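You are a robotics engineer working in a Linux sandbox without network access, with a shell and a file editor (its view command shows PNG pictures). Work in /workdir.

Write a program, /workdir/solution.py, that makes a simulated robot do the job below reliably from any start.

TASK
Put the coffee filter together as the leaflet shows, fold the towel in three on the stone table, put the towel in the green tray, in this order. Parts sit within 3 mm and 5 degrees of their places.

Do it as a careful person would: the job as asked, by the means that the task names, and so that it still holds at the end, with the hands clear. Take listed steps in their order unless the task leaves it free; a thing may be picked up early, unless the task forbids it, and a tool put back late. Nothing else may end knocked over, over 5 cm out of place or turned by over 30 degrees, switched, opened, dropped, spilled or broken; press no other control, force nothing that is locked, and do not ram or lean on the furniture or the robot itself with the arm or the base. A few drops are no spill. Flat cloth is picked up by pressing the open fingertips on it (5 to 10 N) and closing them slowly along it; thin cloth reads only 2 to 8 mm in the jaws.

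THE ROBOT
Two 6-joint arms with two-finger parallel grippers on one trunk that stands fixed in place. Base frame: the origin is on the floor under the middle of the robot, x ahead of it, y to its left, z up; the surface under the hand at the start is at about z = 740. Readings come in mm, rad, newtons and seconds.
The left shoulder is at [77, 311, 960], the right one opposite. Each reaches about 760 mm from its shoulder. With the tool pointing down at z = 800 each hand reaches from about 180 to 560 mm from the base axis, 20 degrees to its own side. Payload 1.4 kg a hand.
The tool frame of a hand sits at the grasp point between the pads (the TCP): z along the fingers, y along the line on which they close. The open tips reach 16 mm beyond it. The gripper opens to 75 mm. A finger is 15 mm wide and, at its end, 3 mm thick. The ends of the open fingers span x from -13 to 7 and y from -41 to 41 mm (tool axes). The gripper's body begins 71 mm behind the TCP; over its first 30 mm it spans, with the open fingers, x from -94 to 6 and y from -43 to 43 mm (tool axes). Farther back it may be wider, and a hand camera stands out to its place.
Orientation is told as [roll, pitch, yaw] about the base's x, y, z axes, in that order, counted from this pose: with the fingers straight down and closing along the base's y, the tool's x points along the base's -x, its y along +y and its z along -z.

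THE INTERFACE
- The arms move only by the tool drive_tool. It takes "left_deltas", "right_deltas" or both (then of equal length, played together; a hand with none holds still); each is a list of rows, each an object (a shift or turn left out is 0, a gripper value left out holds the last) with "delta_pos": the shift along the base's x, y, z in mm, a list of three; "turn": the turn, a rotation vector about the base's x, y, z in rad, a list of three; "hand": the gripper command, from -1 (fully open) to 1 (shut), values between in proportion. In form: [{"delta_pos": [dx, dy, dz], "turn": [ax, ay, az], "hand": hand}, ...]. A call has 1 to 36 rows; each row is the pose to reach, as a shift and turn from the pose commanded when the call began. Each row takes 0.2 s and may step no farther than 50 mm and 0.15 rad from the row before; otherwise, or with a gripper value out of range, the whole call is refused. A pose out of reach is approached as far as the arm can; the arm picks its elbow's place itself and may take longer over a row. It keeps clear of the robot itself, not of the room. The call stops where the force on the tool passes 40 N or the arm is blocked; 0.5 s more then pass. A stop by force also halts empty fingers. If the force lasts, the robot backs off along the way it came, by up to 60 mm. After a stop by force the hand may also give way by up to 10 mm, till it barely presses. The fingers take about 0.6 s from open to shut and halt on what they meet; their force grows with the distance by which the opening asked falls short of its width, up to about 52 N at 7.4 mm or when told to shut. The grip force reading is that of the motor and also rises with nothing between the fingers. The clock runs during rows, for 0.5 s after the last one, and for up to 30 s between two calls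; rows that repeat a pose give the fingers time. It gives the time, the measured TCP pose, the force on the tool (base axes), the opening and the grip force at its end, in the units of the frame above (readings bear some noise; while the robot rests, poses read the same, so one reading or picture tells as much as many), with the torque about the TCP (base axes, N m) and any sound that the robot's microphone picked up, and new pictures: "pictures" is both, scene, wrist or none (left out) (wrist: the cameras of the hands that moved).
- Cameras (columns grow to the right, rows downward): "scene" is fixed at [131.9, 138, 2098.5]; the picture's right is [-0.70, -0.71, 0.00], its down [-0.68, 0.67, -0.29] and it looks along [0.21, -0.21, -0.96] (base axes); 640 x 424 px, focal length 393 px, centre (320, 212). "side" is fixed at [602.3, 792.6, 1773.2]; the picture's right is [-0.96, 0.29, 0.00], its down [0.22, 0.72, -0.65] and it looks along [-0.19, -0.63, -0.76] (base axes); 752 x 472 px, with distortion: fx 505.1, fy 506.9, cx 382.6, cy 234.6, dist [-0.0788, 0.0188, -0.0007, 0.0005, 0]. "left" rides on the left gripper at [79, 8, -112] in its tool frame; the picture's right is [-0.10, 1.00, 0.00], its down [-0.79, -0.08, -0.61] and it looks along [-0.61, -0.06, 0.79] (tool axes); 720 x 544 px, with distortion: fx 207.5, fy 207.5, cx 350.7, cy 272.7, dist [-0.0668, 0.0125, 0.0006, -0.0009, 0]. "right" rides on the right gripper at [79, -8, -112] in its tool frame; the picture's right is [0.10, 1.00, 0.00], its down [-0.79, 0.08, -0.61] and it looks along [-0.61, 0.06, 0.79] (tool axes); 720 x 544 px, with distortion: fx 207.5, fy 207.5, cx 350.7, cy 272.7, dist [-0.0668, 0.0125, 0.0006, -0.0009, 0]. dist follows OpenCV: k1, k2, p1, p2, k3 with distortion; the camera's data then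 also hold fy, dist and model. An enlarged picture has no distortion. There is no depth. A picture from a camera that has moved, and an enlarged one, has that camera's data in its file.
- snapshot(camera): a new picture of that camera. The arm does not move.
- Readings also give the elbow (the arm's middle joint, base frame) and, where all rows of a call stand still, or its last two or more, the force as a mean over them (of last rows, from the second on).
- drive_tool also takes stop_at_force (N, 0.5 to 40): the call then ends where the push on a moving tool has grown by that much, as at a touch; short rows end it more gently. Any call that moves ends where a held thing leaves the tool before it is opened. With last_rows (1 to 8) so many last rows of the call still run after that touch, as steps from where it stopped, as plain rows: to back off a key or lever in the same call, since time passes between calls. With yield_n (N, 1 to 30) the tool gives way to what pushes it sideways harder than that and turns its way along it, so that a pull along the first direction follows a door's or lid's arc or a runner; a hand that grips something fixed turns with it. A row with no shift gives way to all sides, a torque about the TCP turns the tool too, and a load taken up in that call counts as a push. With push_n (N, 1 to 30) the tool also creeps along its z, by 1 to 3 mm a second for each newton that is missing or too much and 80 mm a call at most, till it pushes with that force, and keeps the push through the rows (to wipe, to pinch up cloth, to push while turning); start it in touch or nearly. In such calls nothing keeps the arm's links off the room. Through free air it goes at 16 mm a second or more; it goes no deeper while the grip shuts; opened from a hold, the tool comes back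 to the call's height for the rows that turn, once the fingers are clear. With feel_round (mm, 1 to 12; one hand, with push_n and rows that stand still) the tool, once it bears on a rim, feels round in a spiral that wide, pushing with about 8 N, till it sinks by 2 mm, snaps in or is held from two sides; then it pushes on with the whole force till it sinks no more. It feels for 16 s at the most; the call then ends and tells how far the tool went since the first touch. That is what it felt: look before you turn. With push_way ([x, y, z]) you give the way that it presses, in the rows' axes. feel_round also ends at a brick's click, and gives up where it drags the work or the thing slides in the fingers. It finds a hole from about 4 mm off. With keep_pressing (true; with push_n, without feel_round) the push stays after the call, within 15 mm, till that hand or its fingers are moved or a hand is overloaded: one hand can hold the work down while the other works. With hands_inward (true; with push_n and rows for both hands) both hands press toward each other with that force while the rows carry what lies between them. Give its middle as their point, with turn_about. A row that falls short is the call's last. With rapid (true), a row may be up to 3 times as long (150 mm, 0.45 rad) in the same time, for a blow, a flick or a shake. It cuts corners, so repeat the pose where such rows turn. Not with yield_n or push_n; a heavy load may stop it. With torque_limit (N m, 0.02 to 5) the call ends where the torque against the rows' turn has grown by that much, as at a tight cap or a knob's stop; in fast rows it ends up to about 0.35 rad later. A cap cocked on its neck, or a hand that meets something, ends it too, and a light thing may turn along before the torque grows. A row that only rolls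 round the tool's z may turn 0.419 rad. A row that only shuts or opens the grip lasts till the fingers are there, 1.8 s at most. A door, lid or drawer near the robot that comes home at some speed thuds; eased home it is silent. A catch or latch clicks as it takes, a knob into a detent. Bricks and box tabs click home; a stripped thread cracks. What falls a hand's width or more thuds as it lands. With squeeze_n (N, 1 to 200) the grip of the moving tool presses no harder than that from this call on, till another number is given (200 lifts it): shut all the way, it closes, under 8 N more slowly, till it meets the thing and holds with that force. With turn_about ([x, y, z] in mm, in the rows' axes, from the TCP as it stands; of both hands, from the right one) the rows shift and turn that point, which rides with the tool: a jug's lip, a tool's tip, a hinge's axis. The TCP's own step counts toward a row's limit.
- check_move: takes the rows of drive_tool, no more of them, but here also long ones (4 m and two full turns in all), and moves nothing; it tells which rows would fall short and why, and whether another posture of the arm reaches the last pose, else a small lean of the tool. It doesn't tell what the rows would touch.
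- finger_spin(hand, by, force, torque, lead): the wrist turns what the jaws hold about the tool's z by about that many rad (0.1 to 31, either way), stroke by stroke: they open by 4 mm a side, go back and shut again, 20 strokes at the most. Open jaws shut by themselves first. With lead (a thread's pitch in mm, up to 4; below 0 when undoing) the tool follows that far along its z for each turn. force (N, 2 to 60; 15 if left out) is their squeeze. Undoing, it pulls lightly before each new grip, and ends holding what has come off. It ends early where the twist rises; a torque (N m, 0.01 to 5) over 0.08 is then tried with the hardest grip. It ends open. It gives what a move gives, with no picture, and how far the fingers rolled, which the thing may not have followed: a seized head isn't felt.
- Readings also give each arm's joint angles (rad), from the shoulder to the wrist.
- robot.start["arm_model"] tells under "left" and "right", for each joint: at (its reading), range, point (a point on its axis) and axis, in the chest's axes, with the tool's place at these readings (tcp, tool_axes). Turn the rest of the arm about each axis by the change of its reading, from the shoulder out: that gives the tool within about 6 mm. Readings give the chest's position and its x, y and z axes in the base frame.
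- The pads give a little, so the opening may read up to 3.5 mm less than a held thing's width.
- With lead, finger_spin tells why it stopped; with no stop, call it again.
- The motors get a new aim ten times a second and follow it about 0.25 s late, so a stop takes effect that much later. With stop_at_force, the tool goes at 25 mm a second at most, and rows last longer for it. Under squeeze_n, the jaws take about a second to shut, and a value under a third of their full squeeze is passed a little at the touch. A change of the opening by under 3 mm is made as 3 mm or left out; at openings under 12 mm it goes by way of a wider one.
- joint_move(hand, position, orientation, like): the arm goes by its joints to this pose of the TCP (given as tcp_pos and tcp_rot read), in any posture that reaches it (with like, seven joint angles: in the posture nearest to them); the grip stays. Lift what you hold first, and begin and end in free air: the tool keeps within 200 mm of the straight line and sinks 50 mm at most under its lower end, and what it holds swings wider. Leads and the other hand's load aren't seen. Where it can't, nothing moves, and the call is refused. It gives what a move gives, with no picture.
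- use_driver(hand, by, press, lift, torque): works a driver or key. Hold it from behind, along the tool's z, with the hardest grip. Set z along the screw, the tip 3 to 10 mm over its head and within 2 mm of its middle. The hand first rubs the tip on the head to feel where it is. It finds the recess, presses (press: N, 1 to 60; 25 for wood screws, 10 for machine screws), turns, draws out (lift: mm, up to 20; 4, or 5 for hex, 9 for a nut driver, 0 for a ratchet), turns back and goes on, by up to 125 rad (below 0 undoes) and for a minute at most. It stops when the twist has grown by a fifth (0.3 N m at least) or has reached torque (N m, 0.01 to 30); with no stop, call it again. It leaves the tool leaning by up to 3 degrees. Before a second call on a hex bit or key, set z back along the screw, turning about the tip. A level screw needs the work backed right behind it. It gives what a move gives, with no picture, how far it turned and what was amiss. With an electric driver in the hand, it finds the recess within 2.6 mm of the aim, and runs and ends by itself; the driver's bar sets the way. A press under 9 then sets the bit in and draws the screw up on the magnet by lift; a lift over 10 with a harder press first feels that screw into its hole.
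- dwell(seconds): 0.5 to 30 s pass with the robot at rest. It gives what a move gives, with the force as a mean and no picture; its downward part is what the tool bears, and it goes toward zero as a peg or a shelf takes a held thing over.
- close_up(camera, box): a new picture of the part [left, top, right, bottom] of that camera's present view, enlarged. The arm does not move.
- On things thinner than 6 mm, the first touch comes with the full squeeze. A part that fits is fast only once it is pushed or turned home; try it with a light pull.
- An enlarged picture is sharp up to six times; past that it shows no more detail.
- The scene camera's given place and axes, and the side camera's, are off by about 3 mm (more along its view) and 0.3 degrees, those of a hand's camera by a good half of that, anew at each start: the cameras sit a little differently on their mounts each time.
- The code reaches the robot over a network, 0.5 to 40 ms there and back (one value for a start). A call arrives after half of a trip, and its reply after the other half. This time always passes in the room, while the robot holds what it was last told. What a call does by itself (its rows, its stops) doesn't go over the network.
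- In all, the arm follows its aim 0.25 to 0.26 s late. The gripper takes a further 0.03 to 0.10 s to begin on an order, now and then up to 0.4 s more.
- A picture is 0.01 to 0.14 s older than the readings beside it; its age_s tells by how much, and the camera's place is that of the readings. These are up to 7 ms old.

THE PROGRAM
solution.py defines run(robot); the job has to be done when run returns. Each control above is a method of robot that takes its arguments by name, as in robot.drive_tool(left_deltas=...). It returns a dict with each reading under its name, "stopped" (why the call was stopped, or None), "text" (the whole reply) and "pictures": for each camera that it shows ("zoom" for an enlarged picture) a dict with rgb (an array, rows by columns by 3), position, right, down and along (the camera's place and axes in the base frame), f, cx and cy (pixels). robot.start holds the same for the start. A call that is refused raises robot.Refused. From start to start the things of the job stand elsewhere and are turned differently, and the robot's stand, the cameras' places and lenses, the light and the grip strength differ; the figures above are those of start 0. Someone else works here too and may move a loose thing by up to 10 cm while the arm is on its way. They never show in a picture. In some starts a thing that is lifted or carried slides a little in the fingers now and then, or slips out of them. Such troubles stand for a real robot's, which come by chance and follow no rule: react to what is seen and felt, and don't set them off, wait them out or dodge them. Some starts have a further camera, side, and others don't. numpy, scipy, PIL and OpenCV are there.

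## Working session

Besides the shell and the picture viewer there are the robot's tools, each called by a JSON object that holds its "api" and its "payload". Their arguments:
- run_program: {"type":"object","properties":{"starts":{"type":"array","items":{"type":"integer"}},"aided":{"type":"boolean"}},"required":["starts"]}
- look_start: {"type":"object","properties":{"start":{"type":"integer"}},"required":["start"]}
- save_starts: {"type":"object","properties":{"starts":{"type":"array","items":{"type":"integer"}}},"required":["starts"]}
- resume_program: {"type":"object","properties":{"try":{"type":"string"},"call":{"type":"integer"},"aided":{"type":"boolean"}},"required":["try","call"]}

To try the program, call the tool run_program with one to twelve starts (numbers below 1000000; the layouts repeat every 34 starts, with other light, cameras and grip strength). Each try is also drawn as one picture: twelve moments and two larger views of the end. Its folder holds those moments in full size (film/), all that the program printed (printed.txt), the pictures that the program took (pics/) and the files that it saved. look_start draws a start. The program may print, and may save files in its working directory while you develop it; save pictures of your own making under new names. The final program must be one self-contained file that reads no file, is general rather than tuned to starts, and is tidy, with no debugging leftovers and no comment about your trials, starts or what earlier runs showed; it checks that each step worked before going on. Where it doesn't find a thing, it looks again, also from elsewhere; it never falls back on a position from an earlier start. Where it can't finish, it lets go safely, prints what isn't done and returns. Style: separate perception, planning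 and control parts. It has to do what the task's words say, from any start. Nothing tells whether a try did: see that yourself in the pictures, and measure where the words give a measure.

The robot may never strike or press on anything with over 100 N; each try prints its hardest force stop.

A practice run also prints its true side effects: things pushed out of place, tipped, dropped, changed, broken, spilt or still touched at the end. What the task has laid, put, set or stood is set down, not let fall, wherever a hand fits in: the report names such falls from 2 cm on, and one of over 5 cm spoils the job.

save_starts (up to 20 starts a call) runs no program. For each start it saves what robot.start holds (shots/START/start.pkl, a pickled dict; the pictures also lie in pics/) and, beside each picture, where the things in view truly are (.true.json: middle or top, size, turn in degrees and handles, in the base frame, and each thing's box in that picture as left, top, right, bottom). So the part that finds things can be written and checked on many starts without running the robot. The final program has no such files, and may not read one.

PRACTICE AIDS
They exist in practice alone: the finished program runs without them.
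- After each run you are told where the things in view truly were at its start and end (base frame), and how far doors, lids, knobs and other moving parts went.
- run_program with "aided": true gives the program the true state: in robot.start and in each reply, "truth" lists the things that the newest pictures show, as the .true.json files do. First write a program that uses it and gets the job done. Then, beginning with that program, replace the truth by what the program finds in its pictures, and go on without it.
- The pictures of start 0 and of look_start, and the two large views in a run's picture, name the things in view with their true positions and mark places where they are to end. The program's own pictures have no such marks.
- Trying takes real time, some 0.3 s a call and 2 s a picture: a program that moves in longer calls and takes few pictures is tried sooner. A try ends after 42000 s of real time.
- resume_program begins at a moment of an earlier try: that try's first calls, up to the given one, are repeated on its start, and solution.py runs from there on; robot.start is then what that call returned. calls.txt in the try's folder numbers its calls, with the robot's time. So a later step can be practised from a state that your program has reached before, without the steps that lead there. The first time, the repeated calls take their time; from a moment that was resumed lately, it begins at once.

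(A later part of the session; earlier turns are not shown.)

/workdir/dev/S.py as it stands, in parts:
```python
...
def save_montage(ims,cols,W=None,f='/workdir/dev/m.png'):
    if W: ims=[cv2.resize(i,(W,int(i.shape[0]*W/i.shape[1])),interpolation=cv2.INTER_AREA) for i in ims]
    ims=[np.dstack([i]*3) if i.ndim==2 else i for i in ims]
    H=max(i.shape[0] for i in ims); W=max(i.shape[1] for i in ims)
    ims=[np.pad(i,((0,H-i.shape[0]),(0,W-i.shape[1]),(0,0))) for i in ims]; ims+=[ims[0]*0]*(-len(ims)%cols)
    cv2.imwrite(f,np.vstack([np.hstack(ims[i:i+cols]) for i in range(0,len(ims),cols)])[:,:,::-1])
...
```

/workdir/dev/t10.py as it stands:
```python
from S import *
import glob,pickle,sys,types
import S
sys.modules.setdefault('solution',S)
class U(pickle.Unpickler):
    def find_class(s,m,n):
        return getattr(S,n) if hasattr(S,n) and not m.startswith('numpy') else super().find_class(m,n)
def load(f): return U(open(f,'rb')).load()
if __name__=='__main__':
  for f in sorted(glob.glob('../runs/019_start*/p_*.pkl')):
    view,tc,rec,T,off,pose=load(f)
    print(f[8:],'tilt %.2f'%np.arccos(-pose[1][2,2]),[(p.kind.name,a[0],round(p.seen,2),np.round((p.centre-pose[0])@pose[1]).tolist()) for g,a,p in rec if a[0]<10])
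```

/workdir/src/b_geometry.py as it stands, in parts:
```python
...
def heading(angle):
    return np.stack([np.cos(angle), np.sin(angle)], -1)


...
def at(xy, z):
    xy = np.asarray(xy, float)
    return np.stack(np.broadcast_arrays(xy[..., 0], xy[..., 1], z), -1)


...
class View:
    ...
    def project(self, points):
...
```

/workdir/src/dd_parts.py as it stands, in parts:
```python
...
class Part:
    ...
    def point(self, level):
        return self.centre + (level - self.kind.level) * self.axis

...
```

{"api": "run_program", "payload": {"starts": [3,4,8,10,11,13,14,16,17,26,29,31], "aided": true}}

```text
start 3: the program ran to its end; ended at 253 s after 246 calls; force stops 0; side effects: none; picture: runs/021_start3/film.png
truly, at the start (base frame, mm): plain filter cup middle [529.0, 259.0, 777.0], turned 46.0 degrees; pierced filter chamber middle [270.0, 186.0, 778.0], turned 159.0 degrees; filter plunger middle [275.0, 320.0, 773.0], turned -148.0 degrees; filter lid middle [423.0, 205.0, 761.0], turned -79.0 degrees; towel middle [511.0, -59.0, 766.0], its own corners [[550.0, -69.0, 741.0], [499.0, -154.0, 741.0], [540.0, -127.0, 770.0], [462.0, 35.0, 741.0]], 17% lying open; stone table top [595.0, -50.0, 740.0], turned -90.0 degrees; towel tray top [417.0, -341.0, 744.0], turned -88.0 degrees; coffee filter board middle [402.0, 267.0, 744.0], turned -93.0 degrees; green tray middle [417.0, -341.0, 751.0], turned -88.0 degrees
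truly, at the end (base frame, mm): plain filter cup middle [531.0, 258.0, 777.0], turned 44.0 degrees; pierced filter chamber middle [530.0, 258.0, 833.0], turned -166.0 degrees; filter plunger middle [531.0, 259.0, 831.0], turned -173.0 degrees; filter lid middle [423.0, 205.0, 761.0], turned -79.0 degrees; towel middle [511.0, -59.0, 766.0], its own corners [[550.0, -69.0, 741.0], [499.0, -154.0, 741.0], [540.0, -127.0, 770.0], [462.0, 35.0, 741.0]], 17% lying open; stone table top [595.0, -50.0, 740.0], turned -90.0 degrees; towel tray top [417.0, -341.0, 744.0], turned -88.0 degrees; coffee filter board middle [402.0, 267.0, 744.0], turned -93.0 degrees; coffee filter leaflet middle [865.0, 215.0, 873.0], turned -98.0 degrees; green tray middle [417.0, -341.0, 751.0], turned -88.0 degrees

start 4: the program ran to its end; ended at 263 s after 249 calls; force stops 0; side effects: none; picture: runs/021_start4/film.png
truly, at the start (base frame, mm): plain filter cup middle [577.0, 276.0, 777.0], turned -28.0 degrees; pierced filter chamber middle [318.0, 240.0, 782.0], turned -114.0 degrees; filter plunger middle [294.0, 323.0, 773.0], turned -167.0 degrees; filter lid middle [466.0, 300.0, 761.0], turned 93.0 degrees; towel middle [499.0, -58.0, 761.0], its own corners [[565.0, -69.0, 741.0], [538.0, -157.0, 741.0], [508.0, -147.0, 765.0], [416.0, 2.0, 741.0]], 23% lying open; stone table top [595.0, -50.0, 740.0], turned -90.0 degrees; towel tray top [393.0, -372.0, 744.0], turned -97.0 degrees; coffee filter board middle [431.0, 298.0, 744.0], turned -87.0 degrees; green tray middle [393.0, -372.0, 751.0], turned -97.0 degrees
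truly, at the end (base frame, mm): plain filter cup middle [559.0, 274.0, 777.0], turned -26.0 degrees; pierced filter chamber middle [765.0, 64.0, 767.0], turned -23.0 degrees; filter plunger middle [294.0, 323.0, 773.0], turned -167.0 degrees; filter lid middle [454.0, 307.0, 761.0], turned 86.0 degrees; towel middle [499.0, -58.0, 761.0], its own corners [[565.0, -69.0, 741.0], [538.0, -157.0, 741.0], [508.0, -147.0, 765.0], [416.0, 2.0, 741.0]], 23% lying open; stone table top [595.0, -50.0, 740.0], turned -90.0 degrees; towel tray top [393.0, -372.0, 744.0], turned -97.0 degrees; coffee filter board middle [431.0, 298.0, 744.0], turned -87.0 degrees; coffee filter leaflet middle [886.0, 158.0, 873.0], turned -88.0 degrees; green tray middle [393.0, -372.0, 751.0], turned -97.0 degrees

start 8: the program ran to its end; ended at 240 s after 238 calls; force stops 0; side effects: none; picture: runs/021_start8/film.png
truly, at the start (base frame, mm): plain filter cup middle [592.0, 292.0, 775.0], turned -130.0 degrees; pierced filter chamber middle [322.0, 299.0, 782.0], turned -100.0 degrees; filter plunger middle [340.0, 187.0, 773.0], turned -34.0 degrees; filter lid middle [496.0, 195.0, 760.0], turned -77.0 degrees; towel middle [377.0, -43.0, 763.0], its own corners [[439.0, -45.0, 741.0], [417.0, -132.0, 741.0], [411.0, -130.0, 741.0], [278.0, -28.0, 741.0]], 20% lying open; stone table top [595.0, -50.0, 740.0], turned -90.0 degrees; towel tray top [418.0, -310.0, 744.0], turned -82.0 degrees; coffee filter board middle [436.0, 256.0, 744.0], turned -80.0 degrees; green tray middle [418.0, -310.0, 751.0], turned -82.0 degrees
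truly, at the end (base frame, mm): plain filter cup middle [567.0, 238.0, 777.0], turned -143.0 degrees; pierced filter chamber middle [579.0, 238.0, 831.0], turned -99.0 degrees; filter plunger middle [340.0, 187.0, 773.0], turned -34.0 degrees; filter lid middle [496.0, 195.0, 760.0], turned -77.0 degrees; towel middle [377.0, -43.0, 763.0], its own corners [[439.0, -45.0, 741.0], [417.0, -132.0, 741.0], [411.0, -130.0, 741.0], [278.0, -28.0, 741.0]], 20% lying open; stone table top [595.0, -50.0, 740.0], turned -90.0 degrees; towel tray top [418.0, -310.0, 744.0], turned -82.0 degrees; coffee filter leaflet middle [866.0, 213.0, 873.0], turned -91.0 degrees; coffee filter board middle [436.0, 256.0, 744.0], turned -80.0 degrees; green tray middle [418.0, -310.0, 751.0], turned -82.0 degrees; soya carton middle [668.0, 435.0, 524.0], turned -90.0 degrees; tomato chutney pot middle [590.0, 435.0, 523.0], turned -90.0 degrees; sweet carton middle [747.0, 435.0, 520.0], turned -90.0 degrees; snack board middle [630.0, 435.0, 504.0], turned -90.0 degrees; mint chutney pot middle [515.0, 435.0, 523.0], turned -90.0 degrees

start 10: the program ran to its end; ended at 386 s after 400 calls; force stops 0; side effects: none; picture: runs/021_start10/film.png
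truly, at the start (base frame, mm): plain filter cup middle [511.0, 220.0, 777.0], turned -24.0 degrees; pierced filter chamber middle [294.0, 216.0, 782.0], turned -155.0 degrees; filter plunger middle [509.0, 129.0, 771.0], turned 77.0 degrees; filter lid middle [414.0, 207.0, 761.0], turned 88.0 degrees; towel middle [448.0, -122.0, 766.0], its own corners [[490.0, -137.0, 741.0], [479.0, -233.0, 741.0], [466.0, -190.0, 757.0], [443.0, 1.0, 741.0]], 18% lying open; stone table top [545.0, -100.0, 740.0], turned -90.0 degrees; towel tray top [386.0, -439.0, 744.0], turned -104.0 degrees; coffee filter board middle [379.0, 208.0, 744.0], turned -92.0 degrees; green tray middle [386.0, -439.0, 751.0], turned -104.0 degrees
truly, at the end (base frame, mm): plain filter cup middle [500.0, 217.0, 777.0], turned -35.0 degrees; pierced filter chamber middle [499.0, 217.0, 833.0], turned -122.0 degrees; filter plunger middle [498.0, 218.0, 831.0], turned 87.0 degrees; filter lid middle [415.0, 207.0, 761.0], turned 88.0 degrees; towel middle [448.0, -122.0, 766.0], its own corners [[490.0, -137.0, 741.0], [479.0, -233.0, 741.0], [466.0, -190.0, 757.0], [443.0, 1.0, 741.0]], 18% lying open; stone table top [545.0, -100.0, 740.0], turned -90.0 degrees; towel tray top [386.0, -439.0, 744.0], turned -104.0 degrees; coffee filter board middle [380.0, 208.0, 744.0], turned -92.0 degrees; coffee filter leaflet middle [796.0, 119.0, 873.0], turned -102.0 degrees; green tray middle [386.0, -439.0, 751.0], turned -104.0 degrees; mint chutney pot middle [465.0, 385.0, 523.0], turned -90.0 degrees; kulfi mould board middle [585.0, 155.0, 515.0], turned -90.0 degrees

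start 11: the program ran to its end; ended at 393 s after 441 calls; force stops 1, the hardest at 52 N; side effects: none; picture: runs/021_start11/film.png
truly, at the start (base frame, mm): plain filter cup middle [534.0, 152.0, 777.0], turned 88.0 degrees; pierced filter chamber middle [382.0, 264.0, 782.0], turned 58.0 degrees; filter plunger middle [221.0, 244.0, 770.0], turned -57.0 degrees; filter lid middle [521.0, 233.0, 761.0], turned 69.0 degrees; towel middle [434.0, -112.0, 762.0], its own corners [[481.0, -129.0, 741.0], [442.0, -219.0, 741.0], [453.0, -206.0, 752.0], [454.0, 2.0, 741.0]], 21% lying open; stone table top [545.0, -100.0, 740.0], turned -90.0 degrees; towel tray top [370.0, -419.0, 744.0], turned -86.0 degrees; green tray middle [370.0, -419.0, 751.0], turned -86.0 degrees; coffee filter board middle [385.0, 204.0, 744.0], turned -89.0 degrees
truly, at the end (base frame, mm): plain filter cup middle [517.0, 164.0, 777.0], turned 67.0 degrees; pierced filter chamber middle [516.0, 164.0, 833.0], turned 49.0 degrees; filter plunger middle [517.0, 166.0, 831.0], turned -60.0 degrees; filter lid middle [521.0, 233.0, 761.0], turned 69.0 degrees; towel middle [434.0, -112.0, 762.0], its own corners [[481.0, -129.0, 741.0], [442.0, -219.0, 741.0], [453.0, -206.0, 752.0], [454.0, 2.0, 741.0]], 21% lying open; stone table top [545.0, -100.0, 740.0], turned -90.0 degrees; towel tray top [370.0, -419.0, 744.0], turned -86.0 degrees; coffee filter board middle [386.0, 204.0, 744.0], turned -89.0 degrees; green tray middle [370.0, -419.0, 751.0], turned -86.0 degrees; coffee filter leaflet middle [822.0, 35.0, 873.0], turned -91.0 degrees

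start 13: the program ran to its end; ended at 226 s after 229 calls; force stops 0; side effects: none; picture: runs/021_start13/film.png
truly, at the start (base frame, mm): plain filter cup middle [590.0, 328.0, 775.0], turned 15.0 degrees; pierced filter chamber middle [496.0, 327.0, 782.0], turned 87.0 degrees; filter plunger middle [287.0, 407.0, 773.0], turned 166.0 degrees; filter lid middle [318.0, 296.0, 759.0], turned 180.0 degrees; towel middle [381.0, 87.0, 769.0], its own corners [[437.0, 78.0, 741.0], [448.0, -15.0, 741.0], [449.0, 23.0, 771.0], [369.0, 187.0, 741.0]], 17% lying open; stone table top [595.0, 50.0, 740.0], turned -90.0 degrees; towel tray top [450.0, -303.0, 744.0], turned -104.0 degrees; coffee filter board middle [425.0, 373.0, 744.0], turned -89.0 degrees; green tray middle [450.0, -303.0, 751.0], turned -104.0 degrees
truly, at the end (base frame, mm): plain filter cup middle [563.0, 376.0, 777.0], turned 37.0 degrees; pierced filter chamber middle [562.0, 375.0, 833.0], turned 95.0 degrees; filter plunger middle [561.0, 374.0, 831.0], turned 142.0 degrees; filter lid middle [563.0, 375.0, 873.0], turned -171.0 degrees; towel middle [381.0, 87.0, 769.0], its own corners [[437.0, 78.0, 741.0], [448.0, -15.0, 741.0], [449.0, 23.0, 771.0], [369.0, 187.0, 741.0]], 17% lying open; stone table top [595.0, 50.0, 740.0], turned -90.0 degrees; towel tray top [450.0, -303.0, 744.0], turned -104.0 degrees; coffee filter board middle [425.0, 373.0, 744.0], turned -89.0 degrees; green tray middle [450.0, -303.0, 751.0], turned -104.0 degrees

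start 14: the program ran to its end; ended at 571 s after 636 calls; force stops 0; side effects: none; picture: runs/021_start14/film.png
truly, at the start (base frame, mm): plain filter cup middle [322.0, -41.0, 777.0], turned 1.0 degrees; pierced filter chamber middle [556.0, -161.0, 782.0], turned -131.0 degrees; filter plunger middle [375.0, 34.0, 773.0], turned 134.0 degrees; filter lid middle [451.0, -129.0, 761.0], turned 45.0 degrees; towel middle [319.0, -360.0, 762.0], its own corners [[338.0, -398.0, 741.0], [236.0, -412.0, 741.0], [274.0, -429.0, 776.0], [438.0, -299.0, 741.0]], 21% lying open; stone table top [350.0, -421.0, 740.0], turned -135.0 degrees; towel tray top [35.0, -461.0, 744.0], turned -134.0 degrees; green tray middle [35.0, -461.0, 751.0], turned -134.0 degrees; coffee filter board middle [426.0, -105.0, 744.0], turned -135.0 degrees
truly, at the end (base frame, mm): plain filter cup middle [397.0, -36.0, 777.0], turned -5.0 degrees; pierced filter chamber middle [397.0, -36.0, 833.0], turned -89.0 degrees; filter plunger middle [396.0, -35.0, 831.0], turned 106.0 degrees; filter lid middle [398.0, -36.0, 873.0], turned 63.0 degrees; towel middle [319.0, -360.0, 762.0], its own corners [[338.0, -398.0, 741.0], [236.0, -412.0, 741.0], [274.0, -429.0, 776.0], [438.0, -299.0, 741.0]], 21% lying open; stone table top [350.0, -421.0, 740.0], turned -135.0 degrees; towel tray top [35.0, -461.0, 744.0], turned -134.0 degrees; coffee filter board middle [427.0, -104.0, 744.0], turned -135.0 degrees

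start 16: the program ran to its end; ended at 422 s after 425 calls; force stops 0; side effects: none; picture: runs/021_start16/film.png
truly, at the start (base frame, mm): plain filter cup middle [589.0, 187.0, 776.0], turned 110.0 degrees; pierced filter chamber middle [586.0, 276.0, 780.0], turned -50.0 degrees; filter plunger middle [294.0, 280.0, 770.0], turned -36.0 degrees; filter lid middle [326.0, 134.0, 760.0], turned 92.0 degrees; towel middle [423.0, -103.0, 759.0], its own corners [[476.0, -99.0, 741.0], [448.0, -193.0, 741.0], [430.0, -208.0, 749.0], [319.0, -25.0, 741.0]], 24% lying open; stone table top [595.0, -100.0, 740.0], turned -90.0 degrees; towel tray top [406.0, -389.0, 744.0], turned -98.0 degrees; green tray middle [406.0, -389.0, 751.0], turned -98.0 degrees; coffee filter board middle [428.0, 210.0, 744.0], turned -87.0 degrees
truly, at the end (base frame, mm): plain filter cup middle [559.0, 199.0, 777.0], turned 146.0 degrees; pierced filter chamber middle [558.0, 199.0, 833.0], turned -41.0 degrees; filter plunger middle [557.0, 199.0, 831.0], turned -7.0 degrees; filter lid middle [326.0, 133.0, 760.0], turned 92.0 degrees; towel middle [423.0, -103.0, 759.0], its own corners [[476.0, -99.0, 741.0], [448.0, -193.0, 741.0], [430.0, -208.0, 749.0], [319.0, -25.0, 741.0]], 24% lying open; stone table top [595.0, -100.0, 740.0], turned -90.0 degrees; towel tray top [406.0, -389.0, 744.0], turned -98.0 degrees; coffee filter leaflet middle [867.0, 87.0, 873.0], turned -97.0 degrees; coffee filter board middle [428.0, 210.0, 744.0], turned -87.0 degrees; green tray middle [406.0, -389.0, 751.0], turned -98.0 degrees

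start 17: the program ran to its end; ended at 355 s after 5360 calls; force stops 0; side effects: none; picture: runs/021_start17/film.png
truly, at the start (base frame, mm): plain filter cup middle [533.0, 164.0, 776.0], turned -52.0 degrees; pierced filter chamber middle [339.0, 163.0, 782.0], turned 92.0 degrees; filter plunger middle [216.0, 98.0, 771.0], turned 155.0 degrees; filter lid middle [409.0, 165.0, 761.0], turned 92.0 degrees; towel middle [385.0, -124.0, 770.0], its own corners [[435.0, -132.0, 741.0], [400.0, -218.0, 741.0], [434.0, -193.0, 776.0], [354.0, -11.0, 741.0]], 16% lying open; stone table top [545.0, -150.0, 740.0], turned -90.0 degrees; towel tray top [376.0, -465.0, 744.0], turned -90.0 degrees; coffee filter board middle [374.0, 164.0, 744.0], turned -88.0 degrees; green tray middle [376.0, -465.0, 751.0], turned -90.0 degrees
truly, at the end (base frame, mm): plain filter cup middle [505.0, 161.0, 777.0], turned -46.0 degrees; pierced filter chamber middle [506.0, 161.0, 833.0], turned 98.0 degrees; filter plunger middle [216.0, 98.0, 771.0], turned 155.0 degrees; filter lid middle [409.0, 165.0, 761.0], turned 92.0 degrees; towel middle [385.0, -124.0, 770.0], its own corners [[435.0, -132.0, 741.0], [400.0, -218.0, 741.0], [434.0, -193.0, 776.0], [354.0, -11.0, 741.0]], 16% lying open; stone table top [545.0, -150.0, 740.0], turned -90.0 degrees; towel tray top [376.0, -465.0, 744.0], turned -90.0 degrees; coffee filter board middle [374.0, 164.0, 744.0], turned -88.0 degrees; coffee filter leaflet middle [829.0, 109.0, 873.0], turned -88.0 degrees; green tray middle [376.0, -465.0, 751.0], turned -90.0 degrees; snack board middle [580.0, 335.0, 504.0], turned -90.0 degrees

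start 26: the program ran to its end; ended at 259 s after 257 calls; force stops 0; side effects: none; picture: runs/021_start26/film.png
truly, at the start (base frame, mm): plain filter cup middle [471.0, 193.0, 775.0], turned 101.0 degrees; pierced filter chamber middle [300.0, 181.0, 780.0], turned -120.0 degrees; filter plunger middle [266.0, 315.0, 770.0], turned 42.0 degrees; filter lid middle [468.0, 271.0, 761.0], turned 94.0 degrees; towel middle [447.0, -4.0, 765.0], its own corners [[497.0, -13.0, 741.0], [463.0, -102.0, 741.0], [459.0, -91.0, 743.0], [472.0, 127.0, 741.0]], 20% lying open; stone table top [595.0, -50.0, 740.0], turned -90.0 degrees; towel tray top [384.0, -338.0, 744.0], turned -92.0 degrees; coffee filter board middle [433.0, 269.0, 744.0], turned -86.0 degrees; green tray middle [384.0, -338.0, 751.0], turned -92.0 degrees
truly, at the end (base frame, mm): plain filter cup middle [414.0, 225.0, 777.0], turned 105.0 degrees; pierced filter chamber middle [413.0, 225.0, 833.0], turned -103.0 degrees; filter plunger middle [413.0, 226.0, 831.0], turned -32.0 degrees; filter lid middle [468.0, 271.0, 761.0], turned 94.0 degrees; towel middle [447.0, -4.0, 765.0], its own corners [[497.0, -13.0, 741.0], [463.0, -102.0, 741.0], [459.0, -91.0, 743.0], [472.0, 127.0, 741.0]], 20% lying open; stone table top [595.0, -50.0, 740.0], turned -90.0 degrees; towel tray top [384.0, -338.0, 744.0], turned -92.0 degrees; coffee filter board middle [433.0, 269.0, 744.0], turned -86.0 degrees; green tray middle [384.0, -338.0, 751.0], turned -92.0 degrees

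start 29: the program ran to its end; ended at 279 s after 386 calls; force stops 0; side effects: none; picture: runs/021_start29/film.png
truly, at the start (base frame, mm): plain filter cup middle [311.0, 141.0, 774.0], turned -83.0 degrees; pierced filter chamber middle [217.0, 187.0, 780.0], turned -128.0 degrees; filter plunger middle [274.0, 278.0, 773.0], turned -76.0 degrees; filter lid middle [417.0, 215.0, 761.0], turned 87.0 degrees; towel middle [447.0, -99.0, 768.0], its own corners [[491.0, -119.0, 741.0], [443.0, -190.0, 741.0], [477.0, -168.0, 778.0], [369.0, 13.0, 759.0]], 18% lying open; stone table top [545.0, -100.0, 740.0], turned -90.0 degrees; towel tray top [374.0, -399.0, 744.0], turned -98.0 degrees; coffee filter board middle [382.0, 217.0, 744.0], turned -93.0 degrees; green tray middle [374.0, -399.0, 751.0], turned -98.0 degrees
truly, at the end (base frame, mm): plain filter cup middle [310.0, 181.0, 777.0], turned -76.0 degrees; pierced filter chamber middle [311.0, 181.0, 833.0], turned -132.0 degrees; filter plunger middle [312.0, 180.0, 831.0], turned -91.0 degrees; filter lid middle [417.0, 215.0, 761.0], turned 87.0 degrees; towel middle [447.0, -99.0, 768.0], its own corners [[491.0, -119.0, 741.0], [443.0, -190.0, 741.0], [477.0, -168.0, 778.0], [369.0, 13.0, 759.0]], 18% lying open; stone table top [545.0, -100.0, 740.0], turned -90.0 degrees; towel tray top [374.0, -399.0, 744.0], turned -98.0 degrees; coffee filter leaflet middle [822.0, 71.0, 873.0], turned -85.0 degrees; coffee filter board middle [382.0, 217.0, 744.0], turned -93.0 degrees; green tray middle [374.0, -399.0, 751.0], turned -98.0 degrees; soya carton middle [618.0, 385.0, 524.0], turned -90.0 degrees; snack board middle [580.0, 385.0, 504.0], turned -90.0 degrees

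start 31: the program ran to its end; ended at 338 s after 335 calls; force stops 0; side effects: none; picture: runs/021_start31/film.png
truly, at the start (base frame, mm): plain filter cup middle [572.0, 208.0, 775.0], turned 61.0 degrees; pierced filter chamber middle [388.0, 262.0, 782.0], turned 98.0 degrees; filter plunger middle [293.0, 330.0, 770.0], turned 46.0 degrees; filter lid middle [553.0, 317.0, 761.0], turned 171.0 degrees; towel middle [422.0, -11.0, 764.0], its own corners [[471.0, -48.0, 741.0], [484.0, -121.0, 741.0], [467.0, -86.0, 773.0], [439.0, 106.0, 741.0]], 21% lying open; stone table top [595.0, -50.0, 740.0], turned -90.0 degrees; towel tray top [404.0, -340.0, 744.0], turned -94.0 degrees; coffee filter board middle [423.0, 267.0, 744.0], turned -82.0 degrees; green tray middle [404.0, -340.0, 751.0], turned -94.0 degrees
truly, at the end (base frame, mm): plain filter cup middle [557.0, 240.0, 777.0], turned 33.0 degrees; pierced filter chamber middle [556.0, 239.0, 833.0], turned 94.0 degrees; filter plunger middle [556.0, 239.0, 831.0], turned 0.0 degrees; filter lid middle [553.0, 316.0, 761.0], turned 171.0 degrees; towel middle [422.0, -11.0, 764.0], its own corners [[471.0, -48.0, 741.0], [484.0, -121.0, 741.0], [467.0, -86.0, 773.0], [439.0, 106.0, 741.0]], 21% lying open; stone table top [595.0, -50.0, 740.0], turned -90.0 degrees; towel tray top [404.0, -340.0, 744.0], turned -94.0 degrees; coffee filter board middle [423.0, 267.0, 744.0], turned -82.0 degrees; coffee filter leaflet middle [881.0, 188.0, 873.0], turned -86.0 degrees; green tray middle [404.0, -340.0, 751.0], turned -94.0 degrees
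```

```bash
cd /workdir/runs; for s in 3 4 8 10 11 14 17; do echo == $s; grep -E "^(NOTE|STEP|.*Error|.*Failure:)" 021_start$s/log.txt | sed "s/'//g; s/  */ /g; s/STEP //" | cut -c1-150 | head -24; done
```

```text
== 3
survey [] built 0 [cup, chamber, plunger, lid]
add [chamber] False built 1 [chamber, plunger, lid]
survey [] built 0 [cup, chamber, plunger, lid]
NOTE #113 slip_on [ 5.9 -0.9 -1.3] {cha: ([1, 0, 57], 1)} cup [536. 259. 777.] 0
in_place [chamber] True built 1 [plunger, lid]
leave [chamber] True built 2 [plunger, lid]
add [chamber] True built 2 [plunger, lid]
NOTE #151 lower_into [ 0.2 -0.2 4.2] {cha: ([-1, 0, 56], 0), plu: ([3, 1, 60], 10)} cup [531. 258. 777.] 0
knob False
in_place [plunger] False built 2 [lid]
leave [plunger] False built 2 [lid, plunger]
add [plunger] False built 2 [lid, plunger]
knob False
in_place [plunger] False built 2 []
knob False
in_place [plunger] False built 2 []
knob False
in_place [plunger] False built 2 []
knob False
in_place [plunger] False built 2 []
<run_path>.Failure: a part of the filter is not to be found upright
== 4
survey [] built 0 [cup, chamber, plunger, lid]
relocate [cup] True built 0 [cup, chamber, plunger, lid]
add [chamber] False built 1 [plunger, lid]
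survey [] built 0 [cup, chamber, plunger, lid]
NOTE #176 slip_on [-5.9 1.1 1.1] {cha: ([-6, 0, 63], 2)} cup [559. 274. 777.] 0
in_place [chamber] False built 1 [plunger, lid]
leave [chamber] False built 1 [plunger, lid, chamber]
add [chamber] False built 1 [plunger, lid, chamber]
<run_path>.Failure: a part of the filter is not to be found upright
== 8
survey [] built 0 [cup, chamber, plunger, lid]
relocate [cup] False built 0 [cup, chamber, plunger, lid]
survey [] built 0 [cup, chamber, plunger, lid]
relocate [cup] True built 0 [cup, chamber, plunger, lid]
NOTE #162 slip_on [-4.6 1.5 1.7] {cha: ([-6, 0, 63], 2)} cup [567. 238. 777.] 0
in_place [chamber] False built 1 [plunger, lid]
leave [chamber] False built 1 [plunger, lid, chamber]
add [chamber] False built 1 [plunger, lid, chamber]
<run_path>.Failure: a part of the filter is not to be found upright
== 10
survey [] built 0 [cup, chamber, plunger, lid]
relocate [cup] True built 0 [cup, chamber, plunger, lid]
add [chamber] False built 1 [chamber, plunger, lid]
survey [] built 0 [cup, chamber, plunger, lid]
NOTE #132 slip_on -99 {cha: ([-2, 0, 59], 14)} cup [510. 217. 777.] 2
add [chamber] False built 1 [plunger, lid, chamber]
survey [] built 0 [cup, chamber, plunger, lid]
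relocate [cup] True built 0 [cup, chamber, plunger, lid]
NOTE #237 slip_on [ 7.6 -0.2 -1. ] {cha: ([1, 0, 58], 1)} cup [513. 213. 777.] 0
in_place [chamber] True built 1 [plunger, lid]
leave [chamber] True built 2 [plunger, lid]
add [chamber] True built 2 [plunger, lid]
NOTE #299 lower_into [ 3.2 -2.2 3.8] {cha: ([-2, 0, 56], 0), plu: ([0, 0, 57], 9)} cup [500. 217. 777.] 0
knob False
in_place [plunger] False built 2 [lid]
leave [plunger] False built 2 [lid, plunger]
add [plunger] False built 2 [lid, plunger]
knob False
in_place [plunger] False built 2 []
knob False
in_place [plunger] False built 2 []
knob False
in_place [plunger] False built 2 []
knob False
== 11
survey [] built 0 [cup, chamber, plunger, lid]
relocate [cup] True built 0 [cup, chamber, plunger, lid]
NOTE #129 slip_on [ 9.8 -1.4 2.3] {cha: ([5, 0, 59], 3)} cup [518. 162. 779.] 6
in_place [chamber] False built 1 [plunger, lid]
leave [chamber] True built 1 [plunger, lid, chamber]
add [chamber] True built 1 [plunger, lid, chamber]
NOTE #185 slip_on [ 5.4 -0.3 -0.6] {cha: ([0, 0, 57], 1)} cup [521. 163. 777.] 0
in_place [chamber] True built 1 [plunger, lid]
leave [chamber] True built 2 [plunger, lid]
add [chamber] True built 2 [plunger, lid]
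relocate [plunger] True built 2 [plunger, lid]
add [plunger] False built 2 [lid]
survey [] built 2 [plunger, lid]
NOTE #342 lower_into [-1.6 4.4 5.8] {cha: ([-1, 0, 56], 0), plu: ([3, 0, 57], 9)} cup [517. 164. 777.] 0
knob False
in_place [plunger] False built 2 [lid]
leave [plunger] False built 2 [lid, plunger]
add [plunger] False built 2 [lid, plunger]
knob False
in_place [plunger] False built 2 []
knob False
in_place [plunger] False built 2 []
knob False
in_place [plunger] False built 2 []
== 14
survey [] built 0 [cup, chamber, plunger, lid]
NOTE #146 slip_on [ 1.8 2.2 -1.4] {cha: ([1, 1, 56], 0)} cup [394. -40. 777.] 0
in_place [chamber] True built 1 [plunger, lid]
leave [chamber] True built 2 [plunger, lid]
add [chamber] True built 2 [plunger, lid]
NOTE #199 lower_into [ 1. -0.2 4.5] {cha: ([-1, 0, 56], 0), plu: ([0, -1, 58], 1)} cup [393. -39. 777.] 0
knob True
in_place [plunger] True built 2 [lid]
leave [plunger] True built 3 [lid]
add [plunger] True built 3 [lid]
NOTE #234 slip_on [ 1.8 1.6 -0.4] {cha: ([0, 1, 56], 0), plu: ([1, 0, 54], 0), lid: ([1, 2, 96], 0)} cup [393. -39. 777.] 0
in_place [lid] False built 3 []
leave [lid] True built 3 [lid]
add [lid] True built 3 [lid]
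NOTE #282 slip_on [ 0.1 0.5 -0.3] {cha: ([2, 1, 56], 1), plu: ([3, -1, 54], 1), lid: ([3, 1, 96], 1)} cup [393. -38. 777.] 1
in_place [lid] False built 3 []
leave [lid] True built 3 [lid]
add [lid] True built 3 [lid]
NOTE #325 slip_on [ 0.6 0.6 -0.4] {cha: ([1, 1, 56], 0), plu: ([2, 0, 54], 0), lid: ([2, 2, 96], 0)} cup [394. -38. 777.] 0
in_place [lid] False built 3 []
leave [lid] True built 3 [lid]
add [lid] True built 3 [lid]
NOTE #365 slip_on [-0.4 1.6 -0.1] {cha: ([1, 1, 56], 1), plu: ([2, 0, 54], 1), lid: ([2, 2, 96], 1)} cup [394. -37. 777.] 1
in_place [lid] False built 3 []
== 17
survey [] built 0 [cup, chamber, plunger, lid]
relocate [cup] True built 0 [cup, chamber, plunger, lid]
relocate [cup] True built 0 [cup, chamber, plunger, lid]
NOTE #157 slip_on [ 9. -4.1 2.5] {cha: ([5, -3, 59], 2)} cup [504. 162. 780.] 7
in_place [chamber] False built 1 [plunger, lid]
leave [chamber] True built 1 [plunger, lid, chamber]
add [chamber] True built 1 [plunger, lid, chamber]
NOTE #196 slip_on [ 3.1 -2.4 -1.7] {cha: ([1, 0, 57], 1)} cup [505. 161. 777.] 0
in_place [chamber] True built 1 [plunger, lid]
leave [chamber] True built 2 [plunger, lid]
add [chamber] True built 2 [plunger, lid]
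<run_path>.Failure: the hand cannot bring the plunger to a good place
```

```bash
cd /workdir/runs; sed -n '/STEP add .*chamber.* True/,/STEP knob/p' 021_start3/log.txt | sed "s/  */ /g" | cut -c1-170 | tail -32; echo; for s in 16 26 29 31 13; do echo == $s; grep -E "^(NOTE|STEP knob|.*Error|.*Failure:)" 021_start$s/log.txt | sed "s/'//g; s/  */ /g; s/STEP //" | cut -c1-150 | uniq | head -12; done
```

```text
STEP add ['chamber'] True built 2 ['plunger', 'lid']
#119 t=126/186 l[11] [264.7, 323.4, 825.5] F[0.8, 0.6, 0.9] op 34.8 
TRACK #121 plunger seen 0.97 moved [-0.1 -0.3 0.6] tilt 1.3/0 err [ 2.8 0.3 -3.3]
#122 t=128/189 l[1] [272.9, 321.1, 826.4] F[2.9, 0.8, 0.2] op 34.8 
#124 t=130/190 l[1] [270.6, 322.0, 826.3] F[2.8, 0.5, -0.1] op 34.8 
#126 t=132/193 l[3] [267.3, 322.7, 798.6] F[0.0, -0.4, 1.5] op 34.8 {'stop_at_force': 12.0}
#128 t=134/196 l[1] [272.0, 321.4, 799.5] F[1.3, 0.7, -1.2] op 34.8 
#130 t=136/197 l[1] [270.3, 321.9, 799.2] F[2.5, -0.4, 0.6] op 34.8 
#132 t=139/201 l[1] [269.3, 321.8, 798.8] F[1.2, 0.2, 0.5] op 11.2 {'squeeze_n': 20.0}
#133 t=140/202 l[2] [269.2, 321.8, 798.8] F[1.2, -0.4, 0.8] op 10.8 {'squeeze_n': 45.0}
#134 t=141/204 l[3] [269.3, 321.2, 819.5] F[0.0, 0.5, -2.6] op 10.8 
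TRACK #136 plunger seen 0.97 moved [-1.9 2.2 1. ] tilt 1.9/1 err [ 3.1 0.8 -3.6]
#137 t=145/212 l[12] [534.3, 259.0, 947.1] F[-1.7, 0.3, 0.8] op 10.8 
#138 t=146/213 l[1] [530.1, 260.8, 945.1] F[2.2, 0.5, -0.6] op 10.8 
TRACK #140 plunger seen 0.97 moved [-1.3 0.3 0.8] tilt 0.8/0 err [ 5.5 -1.9 -2.3]
TRACK #140 chamber seen 1.00 moved [-0.7 0.1 2.3] tilt 1.2/0 err [ 3.5 -2.9 -1.4]
#141 t=148/217 l[2] [531.0, 262.0, 925.8] F[0.0, -0.5, 1.4] op 10.8 
TRACK #143 chamber seen 1.00 moved [ 0.6 0.1 -0.4] tilt 1.2/0 err [ 4.3 -3.1 -1.8]
#144 t=150/222 l[2] [535.2, 260.2, 913.8] F[2.6, -0.5, 6.4] op 11.0 {'stop_at_force': 12.0}
#145 t=153/229 l[5] [531.8, 258.6, 861.2] F[0.2, 0.1, 0.3] op 11.0 {'stop_at_force': 12.0}
#146 t=154/231 l[1] [532.4, 261.5, 861.4] F[3.4, -0.1, -0.5] op 11.0 
#148 t=155/234 l[1] [533.3, 259.0, 862.4] F[-0.6, -0.4, -1.7] op 11.0 
TRACK #150 chamber seen 0.14 moved [-1.5 -1.3 -1.3] tilt 4.9/0 err [ 7.6 -2. -3. ]
NOTE #151 lower_into [ 0.2 -0.2 4.2] {'cha': ([-1, 0, 56], 0), 'plu': ([3, 1, 60], 10)} cup [531. 258. 777.] 0
#152 t=158/240 l[2] [534.8, 258.6, 863.4] F[6.0, -0.2, -1.1] op 19.9 
#153 t=159/242 l[5] [531.0, 260.4, 909.0] F[0.9, 0.9, -1.5] op 19.9 
TRACK #155 chamber seen 1.00 moved [-7. -0.8 -0.8] tilt 1.0/0 err [ 4.3 -2.7 -2.6]
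#156 t=161/244 l[1] [517.2, 262.8, 930.0] F[0.6, 1.4, -2.3] op 75.0 
STEP knob False

== 16
NOTE #296 slip_on [12.9 -2.4 3.2] {cha: ([9, 0, 59], 2)} cup [557. 201. 781.] 9
NOTE #320 slip_on [ 3.7 -3.8 -2. ] {cha: ([0, 0, 57], 1)} cup [559. 198. 777.] 0
NOTE #368 lower_into [ 0.1 -0.4 3.4] {cha: ([-1, 0, 56], 0), plu: ([-1, 0, 60], 6)} cup [559. 199. 777.] 0
knob False
<run_path>.Failure: a part of the filter is not to be found upright
== 26
NOTE #121 slip_on [ 5.2 -0.9 -2.2] {cha: ([1, -1, 57], 0)} cup [414. 225. 777.] 0
NOTE #175 lower_into [0.4 0.3 4.4] {cha: ([-1, 0, 56], 0), plu: ([0, 0, 58], 0)} cup [414. 225. 777.] 0
knob False
<run_path>.Failure: a part of the filter is not to be found upright
== 29
NOTE #280 slip_on [ 4.9 -1.9 -0.6] {cha: ([1, 1, 59], 1)} cup [310. 180. 777.] 0
NOTE #339 lower_into [ 0.4 -0.8 4.4] {cha: ([1, 0, 56], 0), plu: ([1, -1, 57], 1)} cup [310. 181. 777.] 0
knob False
<run_path>.Failure: a part of the filter is not to be found upright
== 31
NOTE #147 slip_on [ 9.5 -0.5 0.9] {cha: ([7, -1, 60], 1)} cup [555. 242. 780.] 7
NOTE #192 slip_on [ 6.5 -0.5 0. ] {cha: ([2, -1, 61], 2)} cup [557. 240. 777.] 0
NOTE #241 lower_into [0.2 0.2 6. ] {cha: ([-1, -1, 56], 0), plu: ([-1, 0, 60], 1)} cup [557. 240. 777.] 0
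knob False
<run_path>.Failure: a part of the filter is not to be found upright
== 13
NOTE #141 slip_on [ 4.1 1.2 -1.6] {cha: ([1, -1, 57], 1)} cup [562. 376. 777.] 0
NOTE #182 lower_into [ 0.2 -0.7 5. ] {cha: ([1, -1, 56], 0), plu: ([1, -1, 58], 2)} cup [562. 376. 777.] 0
knob True
NOTE #222 slip_on [3.2 0.2 0.5] {cha: ([2, -1, 56], 2), plu: ([1, -2, 54], 2), lid: ([4, -2, 96], 2)} cup [564. 376. 777.] 2
NOTE #227 END 0 {cha: ([-1, -1, 56], 0), plu: ([-2, -2, 54], 0), lid: ([0, -1, 96], 0)} cup [563. 376. 777.] 0
```

```bash
cd /workdir/dev; cat > t14.py <<'E'
from t10 import *
ims=[]
for s in (3,10,11,13,14,16,26,29,31):
    f=sorted(glob.glob('../runs/021_start%d/k_*.pkl'%s))[0]
    v,tc,p=load(f); im=np.clip(v.rgb*1.4,0,255).astype(np.uint8)
    for u in v.project(p.point(50)+at(heading(np.arange(0,6.28,.3))*6.5,0)): cv2.circle(im,(int(u[0]),int(u[1])),3,(255,255,0),-1)
    cv2.putText(im,str(s),(5,40),0,1.5,(255,255,0),3); ims.append(im)
save_montage(ims,5,380)
E
python3 t14.py
```

```text
(no output)
```

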